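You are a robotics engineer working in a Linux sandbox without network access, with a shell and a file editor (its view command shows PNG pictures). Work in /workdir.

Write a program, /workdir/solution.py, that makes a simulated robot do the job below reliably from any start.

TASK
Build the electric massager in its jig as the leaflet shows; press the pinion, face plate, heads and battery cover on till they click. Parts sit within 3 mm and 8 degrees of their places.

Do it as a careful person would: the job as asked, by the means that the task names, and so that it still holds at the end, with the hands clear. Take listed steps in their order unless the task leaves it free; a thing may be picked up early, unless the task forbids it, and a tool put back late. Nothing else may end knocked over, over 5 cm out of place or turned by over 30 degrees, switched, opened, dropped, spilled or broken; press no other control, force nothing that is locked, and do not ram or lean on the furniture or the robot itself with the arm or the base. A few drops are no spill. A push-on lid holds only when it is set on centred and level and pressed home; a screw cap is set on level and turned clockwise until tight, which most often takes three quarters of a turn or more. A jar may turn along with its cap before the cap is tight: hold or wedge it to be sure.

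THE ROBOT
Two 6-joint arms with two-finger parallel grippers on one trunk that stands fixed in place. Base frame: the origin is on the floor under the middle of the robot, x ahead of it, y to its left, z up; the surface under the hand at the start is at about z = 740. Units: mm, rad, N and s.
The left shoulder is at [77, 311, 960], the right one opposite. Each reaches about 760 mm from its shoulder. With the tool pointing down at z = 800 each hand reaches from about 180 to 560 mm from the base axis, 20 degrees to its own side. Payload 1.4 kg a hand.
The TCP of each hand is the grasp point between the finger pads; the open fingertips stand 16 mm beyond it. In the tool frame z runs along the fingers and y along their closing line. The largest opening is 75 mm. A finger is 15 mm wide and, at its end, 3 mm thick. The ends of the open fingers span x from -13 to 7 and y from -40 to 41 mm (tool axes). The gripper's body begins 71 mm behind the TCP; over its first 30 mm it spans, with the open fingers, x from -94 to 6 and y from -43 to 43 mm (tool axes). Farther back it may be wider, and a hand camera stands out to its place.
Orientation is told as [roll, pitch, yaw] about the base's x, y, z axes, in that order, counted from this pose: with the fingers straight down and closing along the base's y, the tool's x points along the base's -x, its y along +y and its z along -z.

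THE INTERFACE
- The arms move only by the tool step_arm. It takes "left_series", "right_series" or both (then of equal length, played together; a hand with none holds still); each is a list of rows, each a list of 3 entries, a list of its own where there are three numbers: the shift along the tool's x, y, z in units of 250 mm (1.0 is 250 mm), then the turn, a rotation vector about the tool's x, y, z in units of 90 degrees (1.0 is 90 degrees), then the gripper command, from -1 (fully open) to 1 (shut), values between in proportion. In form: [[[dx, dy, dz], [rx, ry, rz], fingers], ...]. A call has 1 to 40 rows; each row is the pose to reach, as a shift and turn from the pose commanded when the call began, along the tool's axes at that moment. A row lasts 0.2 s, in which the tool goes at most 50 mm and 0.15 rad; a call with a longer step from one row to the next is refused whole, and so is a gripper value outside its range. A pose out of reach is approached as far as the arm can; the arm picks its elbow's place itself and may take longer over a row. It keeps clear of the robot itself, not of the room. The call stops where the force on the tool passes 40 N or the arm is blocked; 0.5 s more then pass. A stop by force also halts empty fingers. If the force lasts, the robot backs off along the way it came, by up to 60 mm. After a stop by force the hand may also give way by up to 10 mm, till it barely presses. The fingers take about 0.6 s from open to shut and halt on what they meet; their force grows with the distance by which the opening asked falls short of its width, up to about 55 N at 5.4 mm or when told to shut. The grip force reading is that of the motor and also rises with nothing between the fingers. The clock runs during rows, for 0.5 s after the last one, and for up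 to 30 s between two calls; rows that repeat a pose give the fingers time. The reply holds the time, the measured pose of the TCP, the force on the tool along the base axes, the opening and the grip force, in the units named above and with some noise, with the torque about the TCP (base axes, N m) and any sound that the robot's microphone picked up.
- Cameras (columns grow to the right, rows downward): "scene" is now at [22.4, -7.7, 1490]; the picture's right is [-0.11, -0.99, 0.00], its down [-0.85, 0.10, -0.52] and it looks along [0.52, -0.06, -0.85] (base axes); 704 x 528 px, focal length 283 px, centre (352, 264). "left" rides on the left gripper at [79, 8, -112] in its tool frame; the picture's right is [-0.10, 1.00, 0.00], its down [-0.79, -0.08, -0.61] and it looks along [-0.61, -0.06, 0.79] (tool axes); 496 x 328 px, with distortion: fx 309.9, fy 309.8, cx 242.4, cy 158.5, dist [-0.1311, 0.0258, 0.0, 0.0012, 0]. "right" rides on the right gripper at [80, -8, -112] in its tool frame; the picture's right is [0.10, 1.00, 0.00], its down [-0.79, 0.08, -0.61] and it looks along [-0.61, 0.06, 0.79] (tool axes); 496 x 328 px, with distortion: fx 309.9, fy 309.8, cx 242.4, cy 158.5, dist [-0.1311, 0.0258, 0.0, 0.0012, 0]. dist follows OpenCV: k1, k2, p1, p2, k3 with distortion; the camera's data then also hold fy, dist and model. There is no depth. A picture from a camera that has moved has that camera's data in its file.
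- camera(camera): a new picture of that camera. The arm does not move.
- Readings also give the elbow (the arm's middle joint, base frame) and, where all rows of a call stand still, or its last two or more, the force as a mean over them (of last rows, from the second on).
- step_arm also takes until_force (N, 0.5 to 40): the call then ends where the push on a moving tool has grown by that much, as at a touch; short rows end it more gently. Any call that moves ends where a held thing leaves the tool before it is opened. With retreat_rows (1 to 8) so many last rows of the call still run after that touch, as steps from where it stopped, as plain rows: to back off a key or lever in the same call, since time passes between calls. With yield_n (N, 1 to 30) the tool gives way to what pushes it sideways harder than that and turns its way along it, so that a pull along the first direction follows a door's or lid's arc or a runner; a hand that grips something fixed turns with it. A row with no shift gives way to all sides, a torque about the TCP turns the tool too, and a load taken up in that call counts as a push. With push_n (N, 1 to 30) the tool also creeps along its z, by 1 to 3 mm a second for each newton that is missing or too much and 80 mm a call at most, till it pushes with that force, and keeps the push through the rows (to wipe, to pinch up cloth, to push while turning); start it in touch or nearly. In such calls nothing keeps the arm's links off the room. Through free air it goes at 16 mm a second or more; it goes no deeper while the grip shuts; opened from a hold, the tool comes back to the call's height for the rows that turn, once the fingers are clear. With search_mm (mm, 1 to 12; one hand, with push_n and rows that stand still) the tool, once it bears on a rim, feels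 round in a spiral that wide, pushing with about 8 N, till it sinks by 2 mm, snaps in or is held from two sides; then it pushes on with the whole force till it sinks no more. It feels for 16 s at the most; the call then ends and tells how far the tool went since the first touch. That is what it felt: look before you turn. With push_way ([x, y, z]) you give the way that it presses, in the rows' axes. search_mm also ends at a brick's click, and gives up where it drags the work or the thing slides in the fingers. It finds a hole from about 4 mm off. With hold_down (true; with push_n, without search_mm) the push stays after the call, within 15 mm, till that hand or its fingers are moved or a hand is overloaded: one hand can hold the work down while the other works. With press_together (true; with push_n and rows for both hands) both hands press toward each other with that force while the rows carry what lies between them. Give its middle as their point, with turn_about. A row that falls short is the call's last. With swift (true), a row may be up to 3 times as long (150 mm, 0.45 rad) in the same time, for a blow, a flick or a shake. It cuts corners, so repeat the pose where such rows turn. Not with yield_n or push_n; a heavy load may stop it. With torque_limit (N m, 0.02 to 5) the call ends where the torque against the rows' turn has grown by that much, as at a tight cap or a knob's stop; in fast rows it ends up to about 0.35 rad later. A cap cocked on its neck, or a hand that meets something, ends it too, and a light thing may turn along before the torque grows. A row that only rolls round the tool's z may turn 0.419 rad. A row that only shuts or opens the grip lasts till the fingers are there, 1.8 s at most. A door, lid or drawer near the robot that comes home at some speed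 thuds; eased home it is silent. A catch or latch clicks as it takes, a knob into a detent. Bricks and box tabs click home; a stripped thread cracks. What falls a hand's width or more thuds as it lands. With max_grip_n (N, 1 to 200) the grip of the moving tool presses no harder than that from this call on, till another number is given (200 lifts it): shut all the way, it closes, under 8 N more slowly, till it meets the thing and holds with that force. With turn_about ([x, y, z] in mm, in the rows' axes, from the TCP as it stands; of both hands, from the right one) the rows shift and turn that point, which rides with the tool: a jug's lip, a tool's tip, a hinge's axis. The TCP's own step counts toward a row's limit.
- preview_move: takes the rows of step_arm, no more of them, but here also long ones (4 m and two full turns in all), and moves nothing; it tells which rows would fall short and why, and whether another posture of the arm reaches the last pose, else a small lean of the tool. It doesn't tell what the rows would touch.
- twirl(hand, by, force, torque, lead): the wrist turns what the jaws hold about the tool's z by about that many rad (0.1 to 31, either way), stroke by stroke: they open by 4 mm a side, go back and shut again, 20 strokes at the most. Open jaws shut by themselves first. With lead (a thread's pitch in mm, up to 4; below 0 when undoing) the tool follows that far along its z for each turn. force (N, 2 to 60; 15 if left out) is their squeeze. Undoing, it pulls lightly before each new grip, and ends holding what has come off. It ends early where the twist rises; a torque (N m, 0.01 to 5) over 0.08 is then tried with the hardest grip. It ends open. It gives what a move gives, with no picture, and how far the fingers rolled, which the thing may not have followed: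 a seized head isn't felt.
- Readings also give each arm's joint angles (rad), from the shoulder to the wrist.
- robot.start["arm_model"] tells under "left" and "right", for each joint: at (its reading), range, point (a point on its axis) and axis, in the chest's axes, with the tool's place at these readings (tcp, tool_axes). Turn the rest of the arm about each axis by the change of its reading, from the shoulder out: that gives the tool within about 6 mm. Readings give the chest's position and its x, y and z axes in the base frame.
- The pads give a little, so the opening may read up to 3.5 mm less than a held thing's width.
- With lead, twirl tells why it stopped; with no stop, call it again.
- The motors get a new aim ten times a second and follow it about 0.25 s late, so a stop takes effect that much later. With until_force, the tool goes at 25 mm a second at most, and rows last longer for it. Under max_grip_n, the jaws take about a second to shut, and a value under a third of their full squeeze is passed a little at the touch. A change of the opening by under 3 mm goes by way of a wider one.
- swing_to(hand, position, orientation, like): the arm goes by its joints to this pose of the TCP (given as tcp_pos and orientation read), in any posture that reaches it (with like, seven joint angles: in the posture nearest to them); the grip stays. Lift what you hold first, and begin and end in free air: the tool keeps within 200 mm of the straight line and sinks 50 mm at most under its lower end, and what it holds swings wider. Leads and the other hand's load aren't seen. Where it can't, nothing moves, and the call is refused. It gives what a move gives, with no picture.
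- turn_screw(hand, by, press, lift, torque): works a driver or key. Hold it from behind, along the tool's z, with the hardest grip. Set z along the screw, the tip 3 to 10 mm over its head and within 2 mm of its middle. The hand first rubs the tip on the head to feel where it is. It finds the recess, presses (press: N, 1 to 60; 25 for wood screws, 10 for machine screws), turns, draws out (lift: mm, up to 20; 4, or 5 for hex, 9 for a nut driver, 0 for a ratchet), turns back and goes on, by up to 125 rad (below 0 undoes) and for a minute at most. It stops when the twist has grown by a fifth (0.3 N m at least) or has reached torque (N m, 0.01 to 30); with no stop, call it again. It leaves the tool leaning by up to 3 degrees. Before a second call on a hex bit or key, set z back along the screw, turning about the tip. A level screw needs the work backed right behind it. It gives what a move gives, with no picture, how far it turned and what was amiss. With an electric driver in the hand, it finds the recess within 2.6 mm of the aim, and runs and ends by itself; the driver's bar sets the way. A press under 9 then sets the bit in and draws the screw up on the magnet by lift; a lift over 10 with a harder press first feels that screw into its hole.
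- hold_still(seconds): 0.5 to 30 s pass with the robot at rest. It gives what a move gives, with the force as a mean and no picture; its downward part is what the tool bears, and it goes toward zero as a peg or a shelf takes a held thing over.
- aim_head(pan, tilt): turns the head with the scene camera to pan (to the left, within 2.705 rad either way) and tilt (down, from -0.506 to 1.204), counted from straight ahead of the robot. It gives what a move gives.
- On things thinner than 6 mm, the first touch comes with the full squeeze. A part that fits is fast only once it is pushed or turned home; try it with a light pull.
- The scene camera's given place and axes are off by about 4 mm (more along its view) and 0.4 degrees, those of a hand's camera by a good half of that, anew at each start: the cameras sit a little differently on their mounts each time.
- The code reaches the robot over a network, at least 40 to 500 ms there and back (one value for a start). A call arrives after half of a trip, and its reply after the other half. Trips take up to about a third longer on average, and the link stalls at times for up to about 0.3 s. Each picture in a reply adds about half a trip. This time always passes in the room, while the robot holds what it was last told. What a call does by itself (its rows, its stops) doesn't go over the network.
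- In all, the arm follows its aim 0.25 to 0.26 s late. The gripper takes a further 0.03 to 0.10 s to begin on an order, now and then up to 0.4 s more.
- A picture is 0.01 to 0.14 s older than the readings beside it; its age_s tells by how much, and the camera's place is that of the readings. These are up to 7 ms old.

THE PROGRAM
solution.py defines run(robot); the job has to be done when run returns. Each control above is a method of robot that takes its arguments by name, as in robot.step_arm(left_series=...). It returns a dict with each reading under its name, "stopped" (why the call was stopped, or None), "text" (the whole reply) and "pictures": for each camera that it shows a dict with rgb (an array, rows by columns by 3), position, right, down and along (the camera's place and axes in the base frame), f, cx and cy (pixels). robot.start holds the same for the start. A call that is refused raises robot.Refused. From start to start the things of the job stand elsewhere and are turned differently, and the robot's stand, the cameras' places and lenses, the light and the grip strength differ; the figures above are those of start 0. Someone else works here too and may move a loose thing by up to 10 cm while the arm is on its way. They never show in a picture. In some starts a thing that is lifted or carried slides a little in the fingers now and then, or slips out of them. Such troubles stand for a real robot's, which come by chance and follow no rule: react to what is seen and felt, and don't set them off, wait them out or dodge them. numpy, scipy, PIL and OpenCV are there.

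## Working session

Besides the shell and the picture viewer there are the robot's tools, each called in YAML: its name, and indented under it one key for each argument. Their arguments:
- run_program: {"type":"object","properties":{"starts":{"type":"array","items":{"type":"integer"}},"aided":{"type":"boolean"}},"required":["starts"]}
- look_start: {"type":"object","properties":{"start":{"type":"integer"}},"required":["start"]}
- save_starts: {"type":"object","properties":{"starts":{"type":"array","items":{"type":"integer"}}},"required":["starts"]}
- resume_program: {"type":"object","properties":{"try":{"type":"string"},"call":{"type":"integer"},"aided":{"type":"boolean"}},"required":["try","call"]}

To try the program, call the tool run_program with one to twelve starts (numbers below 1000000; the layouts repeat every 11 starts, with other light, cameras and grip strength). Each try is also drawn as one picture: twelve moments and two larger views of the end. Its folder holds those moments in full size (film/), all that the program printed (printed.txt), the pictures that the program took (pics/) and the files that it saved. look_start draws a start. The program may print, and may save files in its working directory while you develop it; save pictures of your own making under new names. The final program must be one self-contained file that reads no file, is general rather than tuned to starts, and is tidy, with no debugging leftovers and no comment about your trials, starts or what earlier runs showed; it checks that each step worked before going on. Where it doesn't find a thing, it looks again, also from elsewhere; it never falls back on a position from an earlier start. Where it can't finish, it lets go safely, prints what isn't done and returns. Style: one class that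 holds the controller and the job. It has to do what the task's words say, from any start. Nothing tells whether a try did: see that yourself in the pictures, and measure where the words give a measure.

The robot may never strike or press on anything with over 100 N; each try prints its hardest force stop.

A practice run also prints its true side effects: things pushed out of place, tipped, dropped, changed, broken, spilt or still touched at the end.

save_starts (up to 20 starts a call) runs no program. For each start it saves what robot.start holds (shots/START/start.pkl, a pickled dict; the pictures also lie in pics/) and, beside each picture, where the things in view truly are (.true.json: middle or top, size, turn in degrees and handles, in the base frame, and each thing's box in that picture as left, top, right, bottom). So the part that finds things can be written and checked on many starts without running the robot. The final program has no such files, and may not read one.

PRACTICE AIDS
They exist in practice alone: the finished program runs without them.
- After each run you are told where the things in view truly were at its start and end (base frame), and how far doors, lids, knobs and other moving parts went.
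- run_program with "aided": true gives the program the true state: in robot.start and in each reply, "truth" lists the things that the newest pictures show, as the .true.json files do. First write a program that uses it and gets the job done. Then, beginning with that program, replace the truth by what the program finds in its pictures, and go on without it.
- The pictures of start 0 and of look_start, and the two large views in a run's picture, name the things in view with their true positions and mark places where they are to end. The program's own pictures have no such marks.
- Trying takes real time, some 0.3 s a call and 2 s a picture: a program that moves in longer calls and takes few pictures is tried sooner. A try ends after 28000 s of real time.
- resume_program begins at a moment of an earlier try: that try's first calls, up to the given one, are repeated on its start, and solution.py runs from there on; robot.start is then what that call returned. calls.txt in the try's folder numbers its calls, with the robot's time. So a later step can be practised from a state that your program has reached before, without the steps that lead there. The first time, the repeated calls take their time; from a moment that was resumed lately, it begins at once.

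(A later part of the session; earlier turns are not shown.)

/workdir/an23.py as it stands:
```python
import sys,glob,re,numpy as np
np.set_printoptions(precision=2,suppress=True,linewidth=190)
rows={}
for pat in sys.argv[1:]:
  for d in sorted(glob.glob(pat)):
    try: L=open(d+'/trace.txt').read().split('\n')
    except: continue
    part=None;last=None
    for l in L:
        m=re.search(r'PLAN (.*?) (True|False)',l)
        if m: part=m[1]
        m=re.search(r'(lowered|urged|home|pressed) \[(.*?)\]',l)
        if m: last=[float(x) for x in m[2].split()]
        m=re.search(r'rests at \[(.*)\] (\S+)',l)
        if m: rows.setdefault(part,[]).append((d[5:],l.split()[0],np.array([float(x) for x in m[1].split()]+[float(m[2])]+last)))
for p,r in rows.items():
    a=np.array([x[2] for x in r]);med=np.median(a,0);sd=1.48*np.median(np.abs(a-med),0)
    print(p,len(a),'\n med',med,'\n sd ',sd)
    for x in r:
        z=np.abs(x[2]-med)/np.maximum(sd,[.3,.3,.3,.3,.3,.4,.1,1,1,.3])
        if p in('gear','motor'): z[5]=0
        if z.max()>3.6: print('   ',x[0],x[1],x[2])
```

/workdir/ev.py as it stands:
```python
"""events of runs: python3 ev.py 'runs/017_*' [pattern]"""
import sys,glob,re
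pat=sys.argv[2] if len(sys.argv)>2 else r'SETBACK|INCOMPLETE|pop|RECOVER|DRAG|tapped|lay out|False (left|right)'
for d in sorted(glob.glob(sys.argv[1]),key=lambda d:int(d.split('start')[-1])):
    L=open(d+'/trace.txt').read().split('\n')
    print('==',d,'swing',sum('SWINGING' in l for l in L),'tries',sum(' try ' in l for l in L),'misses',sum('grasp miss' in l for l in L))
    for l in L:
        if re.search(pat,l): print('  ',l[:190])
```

run_program:
  starts: [87,88,89,90,91,92,93,94,95,96,97,98]

```text
start 87: the program ran to its end; ended at 675 s after 325 calls; force stops 0; side effects: none; picture: runs/033_start87/film.png
truly, at the start (base frame, mm): small motor middle [303.0, 247.0, 760.0], turned 115.0 degrees; nylon gear middle [584.0, 251.0, 753.0], turned -109.0 degrees; nylon gear middle [675.0, 473.0, 753.0], turned 14.0 degrees; nylon gear middle [334.0, 313.0, 753.0], turned -177.0 degrees; nylon gear middle [523.0, 301.0, 753.0], turned -131.0 degrees; battery pack middle [583.0, 141.0, 749.0], turned 178.0 degrees; switch module middle [404.0, 394.0, 749.0], turned -150.0 degrees; brass pinion middle [579.0, 350.0, 746.0], turned -142.0 degrees; face plate middle [497.0, -78.0, 749.0], turned -175.0 degrees; massage head middle [375.0, 188.0, 752.0], turned -137.0 degrees; massage head middle [396.0, -48.0, 752.0], turned -164.0 degrees; massage head middle [428.0, 205.0, 752.0], turned 114.0 degrees; massage head middle [404.0, -241.0, 752.0], turned -167.0 degrees; battery cover middle [474.0, -220.0, 751.0], turned 13.0 degrees; massager housing middle [490.0, 86.0, 775.0], turned -90.0 degrees
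truly, at the end (base frame, mm): battery pack middle [490.0, 49.0, 787.0], turned -90.0 degrees; switch module middle [491.0, 26.0, 787.0], turned -90.0 degrees; face plate middle [491.0, 115.0, 806.0], turned -90.0 degrees; massage head middle [473.0, 133.0, 818.0], turned -158.0 degrees; massage head middle [509.0, 133.0, 819.0], turned -173.0 degrees; massage head middle [509.0, 97.0, 818.0], turned 63.0 degrees; massage head middle [473.0, 97.0, 818.0], turned -87.0 degrees; battery cover middle [490.0, 38.0, 789.0], turned 90.0 degrees; massager housing middle [491.0, 87.0, 775.0], turned -90.0 degrees
The massager is built.
calls 325 real 1200 cpu 63

start 88: the program ran to its end; ended at 798 s after 350 calls; force stops 0; side effects: none; picture: runs/033_start88/film.png
truly, at the start (base frame, mm): small motor middle [628.0, 167.0, 760.0], turned -177.0 degrees; nylon gear middle [495.0, 313.0, 753.0], turned 103.0 degrees; nylon gear middle [556.0, 179.0, 753.0], turned 162.0 degrees; nylon gear middle [383.0, 51.0, 753.0], turned 90.0 degrees; nylon gear middle [503.0, 389.0, 753.0], turned -75.0 degrees; battery pack middle [462.0, 242.0, 749.0], turned 163.0 degrees; switch module middle [430.0, 409.0, 749.0], turned 44.0 degrees; brass pinion middle [632.0, 309.0, 746.0], turned -24.0 degrees; face plate middle [581.0, -172.0, 749.0], turned -36.0 degrees; massage head middle [546.0, -290.0, 752.0], turned 109.0 degrees; massage head middle [330.0, -326.0, 752.0], turned 51.0 degrees; massage head middle [354.0, -263.0, 752.0], turned 100.0 degrees; massage head middle [602.0, -304.0, 752.0], turned -68.0 degrees; battery cover middle [413.0, -169.0, 751.0], turned -2.0 degrees; massager housing middle [540.0, -14.0, 775.0], turned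 -90.0 degrees
truly, at the end (base frame, mm): battery pack middle [540.0, -52.0, 787.0], turned 89.0 degrees; switch module middle [540.0, -75.0, 787.0], turned -90.0 degrees; face plate middle [540.0, 14.0, 806.0], turned -1.0 degrees; massage head middle [558.0, 32.0, 818.0], turned 107.0 degrees; massage head middle [523.0, -4.0, 818.0], turned 51.0 degrees; massage head middle [558.0, -4.0, 818.0], turned 92.0 degrees; massage head middle [523.0, 32.0, 818.0], turned -19.0 degrees; battery cover middle [540.0, -63.0, 789.0], turned 90.0 degrees
The massager is built.
calls 350 real 1322 cpu 65

start 89: the program ran to its end; ended at 768 s after 346 calls; force stops 0; side effects: none; picture: runs/033_start89/film.png
truly, at the start (base frame, mm): small motor middle [406.0, -184.0, 760.0], turned 175.0 degrees; nylon gear middle [456.0, -37.0, 753.0], turned -66.0 degrees; nylon gear middle [701.0, 357.0, 753.0], turned -75.0 degrees; nylon gear middle [560.0, -174.0, 753.0], turned -28.0 degrees; nylon gear middle [554.0, 330.0, 753.0], turned -123.0 degrees; battery pack middle [619.0, 259.0, 749.0], turned 28.0 degrees; switch module middle [455.0, 57.0, 749.0], turned 99.0 degrees; brass pinion middle [648.0, -20.0, 746.0], turned -29.0 degrees; face plate middle [687.0, -244.0, 749.0], turned 80.0 degrees; massage head middle [435.0, -111.0, 752.0], turned -164.0 degrees; massage head middle [398.0, 38.0, 752.0], turned 78.0 degrees; massage head middle [499.0, -127.0, 752.0], turned -148.0 degrees; massage head middle [469.0, -239.0, 752.0], turned -167.0 degrees; battery cover middle [503.0, -360.0, 751.0], turned -51.0 degrees; massager housing middle [540.0, -14.0, 775.0], turned -90.0 degrees
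truly, at the end (base frame, mm): battery pack middle [541.0, -51.0, 787.0], turned 90.0 degrees; switch module middle [541.0, -74.0, 787.0], turned 89.0 degrees; face plate middle [541.0, 15.0, 806.0], turned 89.0 degrees; massage head middle [559.0, 33.0, 818.0], turned -115.0 degrees; massage head middle [559.0, -3.0, 818.0], turned -13.0 degrees; massage head middle [523.0, 33.0, 818.0], turned 104.0 degrees; massage head middle [523.0, -3.0, 818.0], turned -178.0 degrees; battery cover middle [540.0, -62.0, 789.0], turned 89.0 degrees
The massager is built.
calls 346 real 1300 cpu 74

start 90: the program ran to its end; ended at 885 s after 380 calls; force stops 0; side effects: none; picture: runs/033_start90/film.png
truly, at the start (base frame, mm): small motor middle [524.0, 222.0, 760.0], turned -76.0 degrees; nylon gear middle [736.0, 376.0, 753.0], turned 104.0 degrees; nylon gear middle [587.0, 309.0, 753.0], turned 170.0 degrees; nylon gear middle [385.0, 62.0, 753.0], turned -16.0 degrees; nylon gear middle [441.0, 270.0, 753.0], turned -8.0 degrees; battery pack middle [509.0, -53.0, 749.0], turned -65.0 degrees; brass pinion middle [699.0, 185.0, 746.0], turned -21.0 degrees; face plate middle [650.0, -95.0, 749.0], turned 134.0 degrees; massage head middle [382.0, -15.0, 752.0], turned -8.0 degrees; massage head middle [546.0, -152.0, 752.0], turned 136.0 degrees; massage head middle [479.0, -120.0, 752.0], turned 33.0 degrees; massage head middle [464.0, 4.0, 752.0], turned 166.0 degrees; battery cover middle [496.0, -286.0, 751.0], turned 23.0 degrees; massager housing middle [590.0, 86.0, 775.0], turned -90.0 degrees
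truly, at the end (base frame, mm): battery pack middle [590.0, 47.0, 787.0], turned -90.0 degrees; switch module middle [591.0, 24.0, 787.0], turned 90.0 degrees; face plate middle [590.0, 113.0, 806.0], turned -90.0 degrees; massage head middle [608.0, 95.0, 818.0], turned -17.0 degrees; massage head middle [572.0, 95.0, 818.0], turned -131.0 degrees; massage head middle [572.0, 131.0, 818.0], turned 63.0 degrees; massage head middle [608.0, 131.0, 818.0], turned 147.0 degrees; battery cover middle [590.0, 36.0, 789.0], turned 90.0 degrees
The massager is built.
calls 380 real 1502 cpu 76

start 91: the program ran to its end; ended at 881 s after 341 calls; force stops 0; side effects: none; picture: runs/033_start91/film.png
truly, at the start (base frame, mm): small motor middle [393.0, 194.0, 760.0], turned -154.0 degrees; nylon gear middle [637.0, 159.0, 753.0], turned -103.0 degrees; nylon gear middle [626.0, 246.0, 753.0], turned 131.0 degrees; nylon gear middle [476.0, 73.0, 753.0], turned 165.0 degrees; nylon gear middle [469.0, 14.0, 753.0], turned 57.0 degrees; battery pack middle [449.0, 195.0, 749.0], turned 27.0 degrees; switch module middle [703.0, 248.0, 749.0], turned -164.0 degrees; brass pinion middle [654.0, 412.0, 746.0], turned 161.0 degrees; face plate middle [770.0, -198.0, 749.0], turned 93.0 degrees; massage head middle [475.0, -51.0, 752.0], turned 20.0 degrees; massage head middle [395.0, -31.0, 752.0], turned 123.0 degrees; massage head middle [553.0, -319.0, 752.0], turned -111.0 degrees; massage head middle [499.0, -107.0, 752.0], turned 72.0 degrees; battery cover middle [473.0, -313.0, 751.0], turned -63.0 degrees; massager housing middle [590.0, -14.0, 775.0], turned -90.0 degrees
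truly, at the end (base frame, mm): battery pack middle [591.0, -53.0, 787.0], turned 90.0 degrees; switch module middle [590.0, -76.0, 787.0], turned 90.0 degrees; face plate middle [590.0, 13.0, 806.0], turned 90.0 degrees; massage head middle [608.0, 31.0, 818.0], turned 31.0 degrees; massage head middle [572.0, 31.0, 818.0], turned 84.0 degrees; massage head middle [572.0, -5.0, 818.0], turned -131.0 degrees; massage head middle [608.0, -5.0, 818.0], turned 140.0 degrees; battery cover middle [590.0, -64.0, 789.0], turned -90.0 degrees
The massager is built.
calls 341 real 1406 cpu 69

start 92: the program ran to its end; ended at 853 s after 341 calls; force stops 0; side effects: none; picture: runs/033_start92/film.png
truly, at the start (base frame, mm): small motor middle [661.0, 34.0, 760.0], turned 110.0 degrees; nylon gear middle [526.0, -151.0, 753.0], turned 8.0 degrees; nylon gear middle [539.0, 29.0, 753.0], turned 129.0 degrees; nylon gear middle [301.0, -253.0, 753.0], turned 154.0 degrees; battery pack middle [353.0, -26.0, 749.0], turned -113.0 degrees; switch module middle [678.0, -50.0, 749.0], turned -155.0 degrees; brass pinion middle [354.0, -242.0, 746.0], turned -124.0 degrees; face plate middle [520.0, -546.0, 749.0], turned 175.0 degrees; massage head middle [440.0, -162.0, 752.0], turned -147.0 degrees; massage head middle [383.0, -194.0, 752.0], turned -61.0 degrees; massage head middle [584.0, -346.0, 752.0], turned -75.0 degrees; massage head middle [360.0, -631.0, 752.0], turned -20.0 degrees; battery cover middle [546.0, -659.0, 751.0], turned 122.0 degrees; massager housing middle [440.0, -314.0, 775.0], turned -90.0 degrees
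truly, at the end (base frame, mm): small motor middle [441.0, -285.0, 776.0], turned -149.0 degrees; nylon gear middle [459.0, -267.0, 800.0], turned -2.0 degrees; nylon gear middle [423.0, -267.0, 800.0], turned 120.0 degrees; nylon gear middle [423.0, -303.0, 800.0], turned -172.0 degrees; battery pack middle [440.0, -351.0, 787.0], turned -90.0 degrees; switch module middle [440.0, -374.0, 787.0], turned -91.0 degrees; face plate middle [441.0, -285.0, 806.0], turned -90.0 degrees; massage head middle [458.0, -303.0, 818.0], turned 173.0 degrees; massage head middle [423.0, -267.0, 818.0], turned -21.0 degrees; massage head middle [459.0, -267.0, 818.0], turned -65.0 degrees; massage head middle [423.0, -303.0, 818.0], turned 50.0 degrees; battery cover middle [440.0, -362.0, 789.0], turned -91.0 degrees; massager housing middle [440.0, -314.0, 775.0], turned -91.0 degrees
The massager is built.
calls 341 real 1368 cpu 81

start 93: the program ran to its end; ended at 869 s after 375 calls; force stops 0; side effects: none; picture: runs/033_start93/film.png
truly, at the start (base frame, mm): small motor middle [339.0, 237.0, 760.0], turned 174.0 degrees; nylon gear middle [582.0, 188.0, 753.0], turned -72.0 degrees; nylon gear middle [403.0, 51.0, 753.0], turned 41.0 degrees; nylon gear middle [562.0, 115.0, 753.0], turned 101.0 degrees; nylon gear middle [635.0, 249.0, 753.0], turned -180.0 degrees; battery pack middle [410.0, 197.0, 749.0], turned -165.0 degrees; brass pinion middle [529.0, 293.0, 746.0], turned -64.0 degrees; face plate middle [381.0, -118.0, 749.0], turned 149.0 degrees; massage head middle [428.0, -398.0, 752.0], turned 9.0 degrees; massage head middle [580.0, -362.0, 752.0], turned -9.0 degrees; massage head middle [463.0, -295.0, 752.0],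 turned 98.0 degrees; massage head middle [462.0, 60.0, 752.0], turned -50.0 degrees; battery cover middle [394.0, -273.0, 751.0], turned -102.0 degrees; massager housing middle [540.0, -64.0, 775.0], turned -90.0 degrees
truly, at the end (base frame, mm): switch module middle [541.0, -124.0, 787.0], turned -91.0 degrees; face plate middle [541.0, -35.0, 806.0], turned 90.0 degrees; massage head middle [522.0, -53.0, 818.0], turned 8.0 degrees; massage head middle [523.0, -17.0, 818.0], turned 2.0 degrees; massage head middle [559.0, -17.0, 819.0], turned -163.0 degrees; massage head middle [559.0, -53.0, 818.0], turned -59.0 degrees; battery cover middle [540.0, -112.0, 789.0], turned -90.0 degrees
The massager is built.
calls 375 real 1409 cpu 89

start 94: the program ran to its end; ended at 881 s after 405 calls; force stops 0; side effects: none; picture: runs/033_start94/film.png
truly, at the start (base frame, mm): small motor middle [570.0, 105.0, 760.0], turned -58.0 degrees; nylon gear middle [673.0, 39.0, 753.0], turned 91.0 degrees; nylon gear middle [593.0, 249.0, 753.0], turned 11.0 degrees; nylon gear middle [505.0, 370.0, 753.0], turned -166.0 degrees; nylon gear middle [431.0, 111.0, 753.0], turned -163.0 degrees; battery pack middle [635.0, -26.0, 749.0], turned -60.0 degrees; switch module middle [460.0, 180.0, 749.0], turned -151.0 degrees; brass pinion middle [672.0, 178.0, 746.0], turned 81.0 degrees; face plate middle [362.0, -289.0, 749.0], turned 102.0 degrees; massage head middle [461.0, 13.0, 752.0], turned 169.0 degrees; massage head middle [442.0, -87.0, 752.0], turned 102.0 degrees; massage head middle [647.0, -110.0, 752.0], turned 104.0 degrees; massage head middle [549.0, -227.0, 752.0], turned -70.0 degrees; battery cover middle [380.0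, -398.0, 751.0], turned -156.0 degrees; massager housing middle [540.0, -64.0, 775.0], turned -90.0 degrees
truly, at the end (base frame, mm): nylon gear middle [522.0, -53.0, 800.0], turned 83.0 degrees; nylon gear middle [522.0, -17.0, 800.0], turned 52.0 degrees; nylon gear middle [558.0, -53.0, 800.0], turned -175.0 degrees; battery pack middle [540.0, -101.0, 787.0], turned 90.0 degrees; face plate middle [540.0, -35.0, 806.0], turned 180.0 degrees; massage head middle [558.0, -53.0, 818.0], turned 120.0 degrees; massage head middle [558.0, -17.0, 818.0], turned 92.0 degrees; massage head middle [522.0, -53.0, 818.0], turned 134.0 degrees; massage head middle [522.0, -17.0, 818.0], turned -80.0 degrees; battery cover middle [540.0, -112.0, 789.0], turned -90.0 degrees
The massager is built.
calls 405 real 1723 cpu 71

start 95: the program ran to its end; ended at 793 s after 318 calls; force stops 0; side effects: none; picture: runs/033_start95/film.png
truly, at the start (base frame, mm): small motor middle [381.0, 58.0, 760.0], turned -34.0 degrees; nylon gear middle [598.0, 112.0, 753.0], turned 113.0 degrees; nylon gear middle [474.0, 88.0, 753.0], turned -77.0 degrees; nylon gear middle [476.0, 305.0, 753.0], turned 115.0 degrees; nylon gear middle [410.0, 116.0, 753.0], turned -48.0 degrees; battery pack middle [406.0, -38.0, 749.0], turned 118.0 degrees; switch module middle [503.0, 1.0, 749.0], turned -116.0 degrees; brass pinion middle [595.0, -2.0, 746.0], turned -50.0 degrees; face plate middle [422.0, -191.0, 749.0], turned 88.0 degrees; massage head middle [563.0, -239.0, 752.0], turned -51.0 degrees; massage head middle [527.0, -532.0, 752.0], turned -117.0 degrees; massage head middle [589.0, -339.0, 752.0], turned 64.0 degrees; massage head middle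 [523.0, -375.0, 752.0], turned -10.0 degrees; battery cover middle [371.0, -494.0, 751.0], turned -96.0 degrees; massager housing middle [540.0, -114.0, 775.0], turned -90.0 degrees
truly, at the end (base frame, mm): nylon gear middle [523.0, -68.0, 800.0], turned 142.0 degrees; nylon gear middle [559.0, -104.0, 800.0], turned -88.0 degrees; nylon gear middle [523.0, -104.0, 800.0], turned 149.0 degrees; nylon gear middle [559.0, -68.0, 800.0], turned -59.0 degrees; brass pinion middle [540.0, -86.0, 793.0], turned -41.0 degrees; face plate middle [540.0, -86.0, 806.0], turned 179.0 degrees; massage head middle [558.0, -67.0, 818.0], turned -71.0 degrees; massage head middle [522.0, -104.0, 819.0], turned 3.0 degrees; massage head middle [559.0, -104.0, 818.0], turned 104.0 degrees; massage head middle [523.0, -68.0, 818.0], turned -19.0 degrees; battery cover middle [540.0, -163.0, 789.0], turned 90.0 degrees
The massager is built.
calls 318 real 1325 cpu 59

start 96: the program ran to its end; ended at 760 s after 341 calls; force stops 0; side effects: none; picture: runs/033_start96/film.png
truly, at the start (base frame, mm): small motor middle [339.0, 141.0, 760.0], turned 173.0 degrees; nylon gear middle [367.0, 283.0, 753.0], turned 111.0 degrees; nylon gear middle [459.0, 206.0, 753.0], turned -37.0 degrees; nylon gear middle [454.0, 116.0, 753.0], turned -1.0 degrees; nylon gear middle [652.0, 97.0, 753.0], turned 83.0 degrees; battery pack middle [621.0, 326.0, 749.0], turned -87.0 degrees; switch module middle [540.0, 232.0, 749.0], turned 44.0 degrees; brass pinion middle [453.0, -60.0, 746.0], turned 170.0 degrees; face plate middle [601.0, -199.0, 749.0], turned -102.0 degrees; massage head middle [672.0, -72.0, 752.0], turned 72.0 degrees; massage head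 middle [408.0, -307.0, 752.0], turned -95.0 degrees; massage head middle [632.0, -3.0, 752.0], turned -174.0 degrees; massage head middle [393.0, 136.0, 752.0], turned -121.0 degrees; battery cover middle [384.0, -140.0, 751.0], turned -135.0 degrees; massager housing middle [540.0, 36.0, 775.0], turned -90.0 degrees
truly, at the end (base frame, mm): battery pack middle [541.0, 0.0, 787.0], turned -90.0 degrees; face plate middle [540.0, 66.0, 806.0], turned -91.0 degrees; massage head middle [522.0, 83.0, 818.0], turned -7.0 degrees; massage head middle [558.0, 48.0, 818.0], turned -166.0 degrees; massage head middle [522.0, 48.0, 818.0], turned -164.0 degrees; massage head middle [558.0, 84.0, 818.0], turned -121.0 degrees; battery cover middle [540.0, -11.0, 789.0], turned -90.0 degrees
The massager is built.
calls 341 real 1259 cpu 64

start 97: the program ran to its end; ended at 755 s after 337 calls; force stops 0; side effects: none; picture: runs/033_start97/film.png
truly, at the start (base frame, mm): small motor middle [483.0, 294.0, 760.0], turned 92.0 degrees; nylon gear middle [557.0, 368.0, 753.0], turned 163.0 degrees; nylon gear middle [295.0, 185.0, 753.0], turned -8.0 degrees; nylon gear middle [434.0, 351.0, 753.0], turned 157.0 degrees; nylon gear middle [352.0, 270.0, 753.0], turned 120.0 degrees; battery pack middle [287.0, 116.0, 749.0], turned -1.0 degrees; switch module middle [302.0, 428.0, 749.0], turned -28.0 degrees; brass pinion middle [408.0, 198.0, 746.0], turned -176.0 degrees; face plate middle [551.0, -83.0, 749.0], turned 174.0 degrees; massage head middle [360.0, 124.0, 752.0], turned 118.0 degrees; massage head middle [324.0, 42.0, 752.0], turned -30.0 degrees; massage head middle [572.0, 148.0, 752.0], turned 173.0 degrees; massage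 head middle [562.0, -183.0, 752.0], turned 162.0 degrees; battery cover middle [569.0, -296.0, 751.0], turned -75.0 degrees; massager housing middle [490.0, 86.0, 775.0], turned -90.0 degrees
truly, at the end (base frame, mm): battery pack middle [490.0, 48.0, 787.0], turned 89.0 degrees; face plate middle [490.0, 114.0, 806.0], turned 180.0 degrees; massage head middle [508.0, 95.0, 818.0], turned 147.0 degrees; massage head middle [508.0, 131.0, 818.0], turned -61.0 degrees; massage head middle [472.0, 131.0, 818.0], turned 133.0 degrees; massage head middle [472.0, 96.0, 819.0], turned 152.0 degrees; battery cover middle [490.0, 37.0, 789.0], turned 89.0 degrees; massager housing middle [490.0, 85.0, 775.0], turned -90.0 degrees
The massager is built.
calls 337 real 1390 cpu 66

start 98: the program ran to its end; ended at 1029 s after 455 calls; force stops 0; side effects: none; picture: runs/033_start98/film.png
truly, at the start (base frame, mm): small motor middle [303.0, 247.0, 760.0], turned 115.0 degrees; nylon gear middle [584.0, 251.0, 753.0], turned -109.0 degrees; nylon gear middle [334.0, 313.0, 753.0], turned -177.0 degrees; nylon gear middle [523.0, 301.0, 753.0], turned -131.0 degrees; battery pack middle [583.0, 141.0, 749.0], turned 178.0 degrees; switch module middle [404.0, 394.0, 749.0], turned -150.0 degrees; brass pinion middle [579.0, 350.0, 746.0], turned -142.0 degrees; face plate middle [497.0, -78.0, 749.0], turned -175.0 degrees; massage head middle [375.0, 188.0, 752.0], turned -137.0 degrees; massage head middle [396.0, -48.0, 752.0], turned -164.0 degrees; massage head middle [428.0, 205.0, 752.0], turned 114.0 degrees; massage head middle [404.0, -241.0, 752.0], turned -167.0 degrees; battery cover middle [474.0, -220.0, 751.0],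 turned 13.0 degrees; massager housing middle [490.0, 86.0, 775.0], turned -90.0 degrees
truly, at the end (base frame, mm): face plate middle [491.0, 115.0, 806.0], turned 180.0 degrees; massage head middle [509.0, 97.0, 818.0], turned 163.0 degrees; massage head middle [510.0, 133.0, 818.0], turned -93.0 degrees; massage head middle [473.0, 133.0, 818.0], turned 164.0 degrees; massage head middle [473.0, 97.0, 818.0], turned 163.0 degrees; battery cover middle [491.0, 38.0, 790.0], turned 90.0 degrees; massager housing middle [491.0, 87.0, 775.0], turned -91.0 degrees
A click is missing after the battery cover, although all was pressed again.
The massager is built.
calls 455 real 1908 cpu 72
```

```bash
cd /workdir; ls runs | tail -15; wc -l src/*.py; python3 ev.py 'runs/033_*' 'SETBACK|INCOMPLETE|pop|RECOVER|DRAG|FALLEN|found 1[0-3]' | cut -c1-220 | head -80
```

```text
032_start84
032_start85
032_start86
033_start87
033_start88
033_start89
033_start90
033_start91
033_start92
033_start93
033_start94
033_start95
033_start96
033_start97
033_start98
   392 src/a_geometry.py
   400 src/b_shapes.py
   152 src/c_arm.py
   180 src/d_finding.py
  1075 src/e_job.py
  2199 total
== runs/033_start87 swing 1 tries 17 misses 24
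== runs/033_start88 swing 4 tries 16 misses 22
== runs/033_start89 swing 1 tries 19 misses 22
   129 t307 SETBACK the gear isn't where it was 
== runs/033_start90 swing 5 tries 14 misses 27
   101 t248 SETBACK the gear isn't where it was 
   350 t811 HEARD pop 
== runs/033_start91 swing 0 tries 15 misses 21
   157 t395 DRAG right [-98.9 -14.9 0.00] 55.0 0.95 
== runs/033_start92 swing 3 tries 14 misses 22
== runs/033_start93 swing 14 tries 17 misses 20
== runs/033_start94 swing 1 tries 30 misses 21
== runs/033_start95 swing 2 tries 18 misses 19
== runs/033_start96 swing 3 tries 15 misses 26
    45 t131 SETBACK the motor isn't where it was 
== runs/033_start97 swing 2 tries 19 misses 19
== runs/033_start98 swing 14 tries 17 misses 17
   131 t342 SETBACK the gear isn't where it was 
   339 t807 HEARD pop 
```

```bash
cd /workdir; grep -nE "rests at|pop|tapped|SETBACK|snap" runs/033_start98/trace.txt | cut -c1-200 | tail -50; python3 an23.py 'runs/033_*' | tail -30
```

```text
130:153 t391 rests at [0.32 -0.34 0.22 -0.09 -0.52 1.1] 0.85 
143:165 t419 HEARD snap 
161:183 t460 HEARD snap 
180:202 t504 HEARD snap 
197:219 t541 HEARD snap 
217:240 t588 HEARD snap 
234:260 t637 rests at [1.1 -0.10 0.35 -0.59 3.8 1.8] 0.69 
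262:296 t719 rests at [-0.22 -0.05 0.51 0.51 -0.37 0.15] 0.73 
307:338 t806 HEARD snap 
310:339 t807 HEARD pop 
311:349 t834 tapped battery cover [1.2 1.1 0.40] [-2.3 1.0 6.0] 3 
312:350 t836 tapped battery cover [0.87 1.2 -0.10] [-0.80 0.10 8.7] 6 
313:351 t837 tapped battery cover [0.76 1.8 -0.59] [1.6 -1.3 11.7] 9 
314:352 t839 tapped battery cover [0.34 2.0 -1.4] [-1.8 0.50 15.5] 12 
315:353 t840 tapped battery cover [-0.47 1.6 -1.9] [1.3 0.00 17.5] 15 
316:363 t860 tapped face plate [0.75 1.3 -0.58] [1.0 -0.40 6.6] 3 
317:364 t862 tapped face plate [0.54 1.7 -1.2] [0.00 -0.50 9.3] 6 
318:365 t863 tapped face plate [0.22 2.0 -1.7] [-0.50 0.50 12.1] 9 
319:366 t865 tapped face plate [-0.30 2.3 -2.2] [-1.0 -0.50 15.7] 12 
320:367 t866 tapped face plate [-1.4 1.7 -2.8] [-3.2 0.30 16.2] 15 
321:377 t886 tapped head [3.3 0.18 0.45] [-3.9 0.40 4.2] 3 
322:378 t888 tapped head [4.2 0.39 -0.51] [0.40 0.20 8.0] 6 
323:379 t889 tapped head [4.1 0.70 -1.1] [-2.0 0.80 10.5] 9 
324:380 t890 tapped head [3.9 1.0 -1.6] [-0.60 -0.60 14.5] 12 
325:381 t892 tapped head [3.7 2.0 -2.3] [0.30 0.80 18.7] 15 
326:391 t911 tapped head [0.19 -0.31 -0.07] [-0.50 -0.10 5.7] 3 
327:392 t912 tapped head [0.19 -0.01 -0.48] [-0.10 -0.50 7.9] 6 
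328:393 t914 tapped head [0.15 0.21 -1.7] [0.00 -0.60 12.3] 9 
329:394 t915 tapped head [0.14 0.12 -2.2] [0.70 0.20 14.8] 12 
330:395 t917 tapped head [0.53 0.43 -2.8] [0.50 -0.10 17.3] 15 
331:405 t936 tapped head [0.74 -0.63 0.09] [-0.10 0.20 5.4] 3 
332:406 t937 tapped head [0.44 -0.42 -0.31] [0.10 0.10 7.3] 6 
333:407 t939 tapped head [1.3 -0.10 -1.2] [-1.2 0.60 10.6] 9 
334:408 t940 tapped head [1.8 -0.29 -1.7] [0.60 -0.70 15.0] 12 
335:409 t942 tapped head [2.0 0.43 -2.3] [-0.20 -0.60 17.7] 15 
336:419 t961 tapped head [1.3 0.71 0.33] [0.40 0.00 5.3] 3 
337:420 t962 tapped head [1.5 1.1 -0.25] [0.40 0.80 9.0] 6 
338:421 t964 tapped head [1.6 1.0 -1.2] [1.7 -0.50 11.0] 9 
339:422 t965 tapped head [2.0 1.0 -1.8] [0.50 0.70 14.2] 12 
340:423 t967 tapped head [1.8 1.0 -2.3] [-0.70 0.20 17.4] 15 
341:433 t986 tapped battery cover [-0.62 0.62 0.27] [-4.6 2.9 6.4] 3 
342:434 t987 tapped battery cover [-0.64 1.0 -0.12] [0.40 -0.40 8.5] 6 
343:435 t989 tapped battery cover [-0.64 1.5 -0.82] [-0.70 0.00 11.1] 9 
344:436 t990 tapped battery cover [-1.3 1.3 -1.5] [-0.20 -0.70 16.9] 12 
345:437 t992 tapped battery cover [-1.1 2.0 -2.0] [-0.10 0.20 17.4] 15 
346:447 t1012 tapped face plate [0.54 0.73 -0.96] [-2.9 1.3 5.6] 3 
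347:448 t1014 tapped face plate [0.34 1.0 -1.2] [0.90 -0.50 8.6] 6 
348:449 t1015 tapped face plate [-0.18 1.5 -2.0] [-2.6 0.70 10.8] 9 
349:450 t1016 tapped face plate [-0.49 1.4 -2.7] [-1.1 0.30 14.9] 12 
350:451 t1018 tapped face plate [-0.80 1.7 -3.2] [-1.4 0.80 16.6] 15 
motor 12 
 med [ 0.45 -0.16 -0.11  0.14  0.36  0.    0.59 -0.64  0.1  -0.51] 
 sd  [0.27 0.44 0.16 0.64 0.3  0.01 0.02 0.72 0.55 0.84]
gear 48 
 med [ 0.65 -0.33 -0.21  0.01 -0.03  0.4   0.81  0.16  0.24 -1.3 ] 
 sd  [0.23 0.33 0.35 0.16 0.24 0.75 0.04 0.7  0.48 0.74]
    033_start89 168 [-0.09 -0.01  0.15  0.27 -0.03  0.2   0.71 -3.1   0.17  1.6 ]
switch 12 
 med [ 0.39 -0.03  0.44 -0.17 -0.34  0.24  0.72  0.35 -0.1   0.61] 
 sd  [0.4  0.13 0.19 0.3  0.27 0.68 0.04 0.92 0.92 1.62]
    033_start98 260 [ 1.1  -0.1   0.35 -0.59  3.8   1.8   0.69  0.6   1.1   1.7 ]
battery 12 
 med [ 0.09 -0.03  0.27 -0.19  0.04  0.21  0.81 -0.12 -0.3   0.1 ] 
 sd  [0.31 0.24 0.28 0.76 0.16 0.44 0.1  1.07 1.1  1.05]
```

```bash
cd /workdir; sed -n 218,312p runs/033_start98/trace.txt | cut -c1-210; cat runs/033_start98/printed.txt | tail -30
```

```text
240 t588 pressed [2.1 -1.5 -3.5] [-2.9 -1.9 11.7] 10 
240 t588 release 8.0 
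243 t594 PLAN switch True left 16 [25.0 25.0] 330 [8.9 2.0] 2.4 [401.2 393.9] [490.4 26.2] [0.00 0.00] 
246 t607 sight switch 0.66 0.33 144 [-0.61 -1.5 1.4 0.13 -0.02 -0.72] 
248 t611 sight switch 0.61 0.21 124 [-0.80 0.61 -0.22 -0.06 0.02 -0.09] 
248 t611 grasp miss [0.58 0.79 0.23 0.08 -0.20 -0.03] 
249 t613 gripped 14.8 53.9 
251 t620 held 0.59 0.58 [-0.28 0.03 0.50 -0.00 -0.71 0.00] [-0.02 -0.15 0.44 0.02 -0.20 -0.11] 
251 t620 align [2.2 -1.1 18.9 -0.45 -0.54 0.69] [0.00 0.00 0.00] 
253 t623 held 0.62 0.61 [-0.32 0.04 0.60 -0.05 -0.90 -0.05] [-0.05 -0.12 0.46 0.01 -0.12 -0.10] 
253 t623 align [1.3 -0.91 7.3 -0.73 -0.01 -0.78] [0.00 0.00 0.00] 
253 t623 try [-0.59 0.38 0.00] [0.00 0.00 0.00] 
254 t629 lowered [0.55 -0.17 2.4] [-0.80 -0.70 2.9] 
255 t630 home [0.66 -0.27 2.1] [0.40 1.0 4.4] 
256 t632 pressed [0.60 1.1 1.7] [0.80 -0.40 6.1] 4 
256 t632 release 2.3 
260 t637 rests at [1.1 -0.10 0.35 -0.59 3.8 1.8] 0.69 
260 t637 PLAN battery False left 42 [25.0 25.0] False [2.6 14.4] 2.8 [582.2 140.1] [350.0 -40.0] [0.00 0.00] 
262 t646 sight battery 0.66 0.33 66 [0.92 3.7 1.8 0.03 -0.03 0.55] 
264 t650 grasp miss [-0.56 0.77 -0.93 -0.16 -0.09 0.17] 
265 t653 gripped 40.8 54.0 
268 t663 set down [348.8 -39.8 743.4] 743.7 [-0.50 -0.30 4.6] 
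272 t668 sight battery 0.83 0.33 100 [1.4 -0.42 3.1 0.07 -0.03 -0.00] 
272 t668 PLAN battery True right 42 [35.0 35.0] 257 [15.0 6.5] 2.5 [350.2 -40.2] [490.4 49.3] [0.00 0.00] 
275 t681 sight battery 0.76 0.33 100 [-0.61 0.44 -2.9 0.06 0.02 -0.55] 
277 t686 sight battery 0.68 0.21 100 [0.28 0.39 -0.22 0.05 -0.03 0.69] 
277 t686 grasp miss [2.4 0.55 0.78 0.17 -0.08 0.52] 
278 t688 gripped 40.8 54.4 
280 t695 SWINGING [-1.9 -0.19 0.80 0.08 0.07 0.04] 
281 t695 held 0.74 0.74 [-0.02 0.13 -0.07 -0.14 0.02 -0.01] [-0.05 0.23 0.11 -0.13 -0.09 0.05] 
281 t695 align [-2.2 -0.21 20.1 -0.82 0.04 0.27] [0.00 0.00 0.00] 
283 t699 SWINGING [-1.6 -0.04 0.73 0.11 0.07 0.02] 
284 t699 held 0.76 0.76 [0.01 -0.05 -0.03 -0.35 -0.02 0.04] [-0.05 0.17 0.11 -0.21 -0.11 0.04] 
284 t699 align [-0.55 -2.8 9.8 0.15 -0.00 -0.17] [0.00 0.00 0.00] 
286 t704 SWINGING [-1.9 -0.17 0.64 0.08 0.06 0.05] 
287 t704 held 0.77 0.77 [0.01 -0.01 -0.05 -0.34 -0.05 0.03] [-0.04 0.20 0.10 -0.20 -0.08 0.03] 
287 t704 align [-0.11 -1.3 9.1 0.36 0.14 -0.36] [0.00 0.00 0.00] 
287 t704 try [-0.54 -0.44 0.00] [0.00 0.00 0.00] 
288 t709 lowered [1.3 0.40 2.8] [0.50 -0.90 1.5] 
289 t711 urged [1.4 0.60 2.5] [0.30 -1.0 3.1] 
290 t712 home [1.6 0.40 2.4] [-0.30 -2.1 4.2] 
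291 t714 pressed [1.1 -0.86 -1.1] [-4.1 -1.6 3.5] 4 
291 t714 release 8.0 
295 t719 SWINGING [-1.9 0.16 1.00 0.04 0.01 0.08] 
296 t719 rests at [-0.22 -0.05 0.51 0.51 -0.37 0.15] 0.73 
296 t719 PLAN battery cover True right 56 [35.0 35.0] 166 [15.0 8.7] 2.8 [471.9 -219.8] [490.4 38.2] [0.00 0.00] 
298 t727 sight battery cover 0.74 0.33 138 [2.1 -3.9 -0.23 -0.22 0.02 -0.30] 
300 t731 sight battery cover 0.63 0.21 165 [-0.75 2.2 -0.19 -0.07 -0.05 0.57] 
300 t731 grasp miss [-0.36 1.3 -0.31 0.18 0.09 0.51] 
301 t734 gripped 54.8 54.7 
303 t740 SWINGING [-1.7 -0.10 0.81 0.05 0.09 0.05] 
304 t740 held 0.80 0.80 [-0.00 0.01 -0.00 0.01 0.00 0.00] [0.15 0.09 0.36 0.15 -0.39 0.17] 
304 t740 align [0.85 -2.7 38.2 -0.42 -0.52 -0.35] [0.00 0.00 0.00] 
306 t744 SWINGING [-1.6 -0.27 0.59 -0.02 0.08 0.06] 
307 t744 held 0.78 0.77 [0.17 -0.65 0.28 -0.17 -0.13 0.23] [0.12 0.09 0.37 0.15 -0.36 0.09] 
307 t744 align [-1.7 -1.2 27.3 0.07 -0.26 0.14] [0.00 0.00 0.00] 
309 t749 SWINGING [-1.6 -0.22 0.85 0.02 0.06 -0.02] 
310 t749 held 0.75 0.74 [0.06 -0.12 0.05 0.01 -0.17 -0.03] [0.11 0.21 0.38 0.27 -0.30 -0.03] 
310 t749 align [-2.7 0.17 25.8 0.12 -0.03 -0.19] [0.00 0.00 0.00] 
312 t754 SWINGING [-1.6 0.14 1.0 0.04 0.08 0.02] 
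313 t754 held 0.77 0.76 [0.07 -0.03 0.02 0.01 -0.17 -0.15] [0.06 0.00 0.38 0.11 -0.36 0.03] 
313 t754 align [-1.7 -0.49 25.1 -0.28 0.23 0.35] [0.00 0.00 0.00] 
313 t754 try [-0.55 -0.43 0.00] [0.00 0.00 0.00] 
314 t761 lowered [0.71 0.36 5.5] [-1.2 -0.30 4.2] 
315 t762 urged [1.0 0.83 5.5] [1.4 0.10 4.7] 
316 t764 pressed [1.3 -0.21 4.2] [-3.8 -2.4 7.2] 6 
317 t766 pressed [1.7 -1.2 3.1] [1.3 0.50 12.7] 10 
318 t767 pressed [1.5 -2.4 1.9] [1.3 0.20 15.4] 14 
319 t769 eased [2.2 -0.02 4.0] [1.2 0.20 7.3] 
320 t769 SWINGING [-1.6 -0.08 0.90 0.06 0.06 0.09] 
321 t769 held 0.74 0.73 [0.03 -0.13 -0.04 -0.25 -0.13 -0.05] [0.09 0.25 0.19 -1.3 -0.26 0.18] 
321 t769 align [-0.01 2.1 5.0 -0.68 -0.15 -0.64] [-0.02 0.52 -0.41] 
322 t772 try [-0.30 -1.3 0.00] [0.00 0.00 0.00] 
323 t778 lowered [1.3 0.12 1.7] [-0.90 -0.70 2.8] 
324 t780 home [1.2 0.95 1.3] [-2.6 -1.7 3.8] 
325 t781 pressed [1.4 -0.15 0.27] [1.9 0.60 9.0] 6 
326 t783 pressed [1.6 -1.4 -0.72] [-2.8 -1.0 11.6] 10 
327 t784 pressed [0.96 -1.6 -1.4] [1.8 0.70 17.6] 14 
328 t786 eased [1.5 0.59 0.85] [-2.3 -2.7 5.9] 
329 t786 SWINGING [-1.5 0.13 0.96 0.05 0.07 0.07] 
330 t786 held 0.85 0.84 [0.01 -0.10 0.01 -0.13 -0.07 0.01] [0.11 0.03 0.17 -1.6 -0.35 0.12] 
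330 t786 align [0.64 -2.3 3.3 0.48 -0.20 -0.45] [0.07 -1.7 1.3] 
331 t789 try [-0.68 0.06 0.00] [0.00 0.00 0.00] 
332 t795 lowered [0.64 0.46 6.8] [3.2 0.20 4.7] 
333 t797 urged [1.00 0.56 6.6] [0.30 -0.50 6.3] 
334 t799 pressed [0.97 -0.86 5.3] [-1.6 -1.3 7.8] 6 
335 t800 pressed [0.95 -1.5 4.3] [0.10 -1.0 11.7] 10 
336 t802 pressed [1.3 -2.7 3.0] [-0.30 -1.0 15.2] 14 
337 t803 pressed [0.39 -3.2 1.1] [0.90 -0.20 20.0] 18 
338 t806 HEARD snap 
338 t806 eased [1.4 -2.1 1.9] [-1.5 -1.0 5.6] 
338 t806 release 8.0 
339 t807 HEARD pop 
349 t834 tapped battery cover [1.2 1.1 0.40] [-2.3 1.0 6.0] 3 
350 t836 tapped battery cover [0.87 1.2 -0.10] [-0.80 0.10 8.7] 6 
A click is missing after the battery cover, although all was pressed again.
The massager is built.
calls 455 real 1908 cpu 72
```

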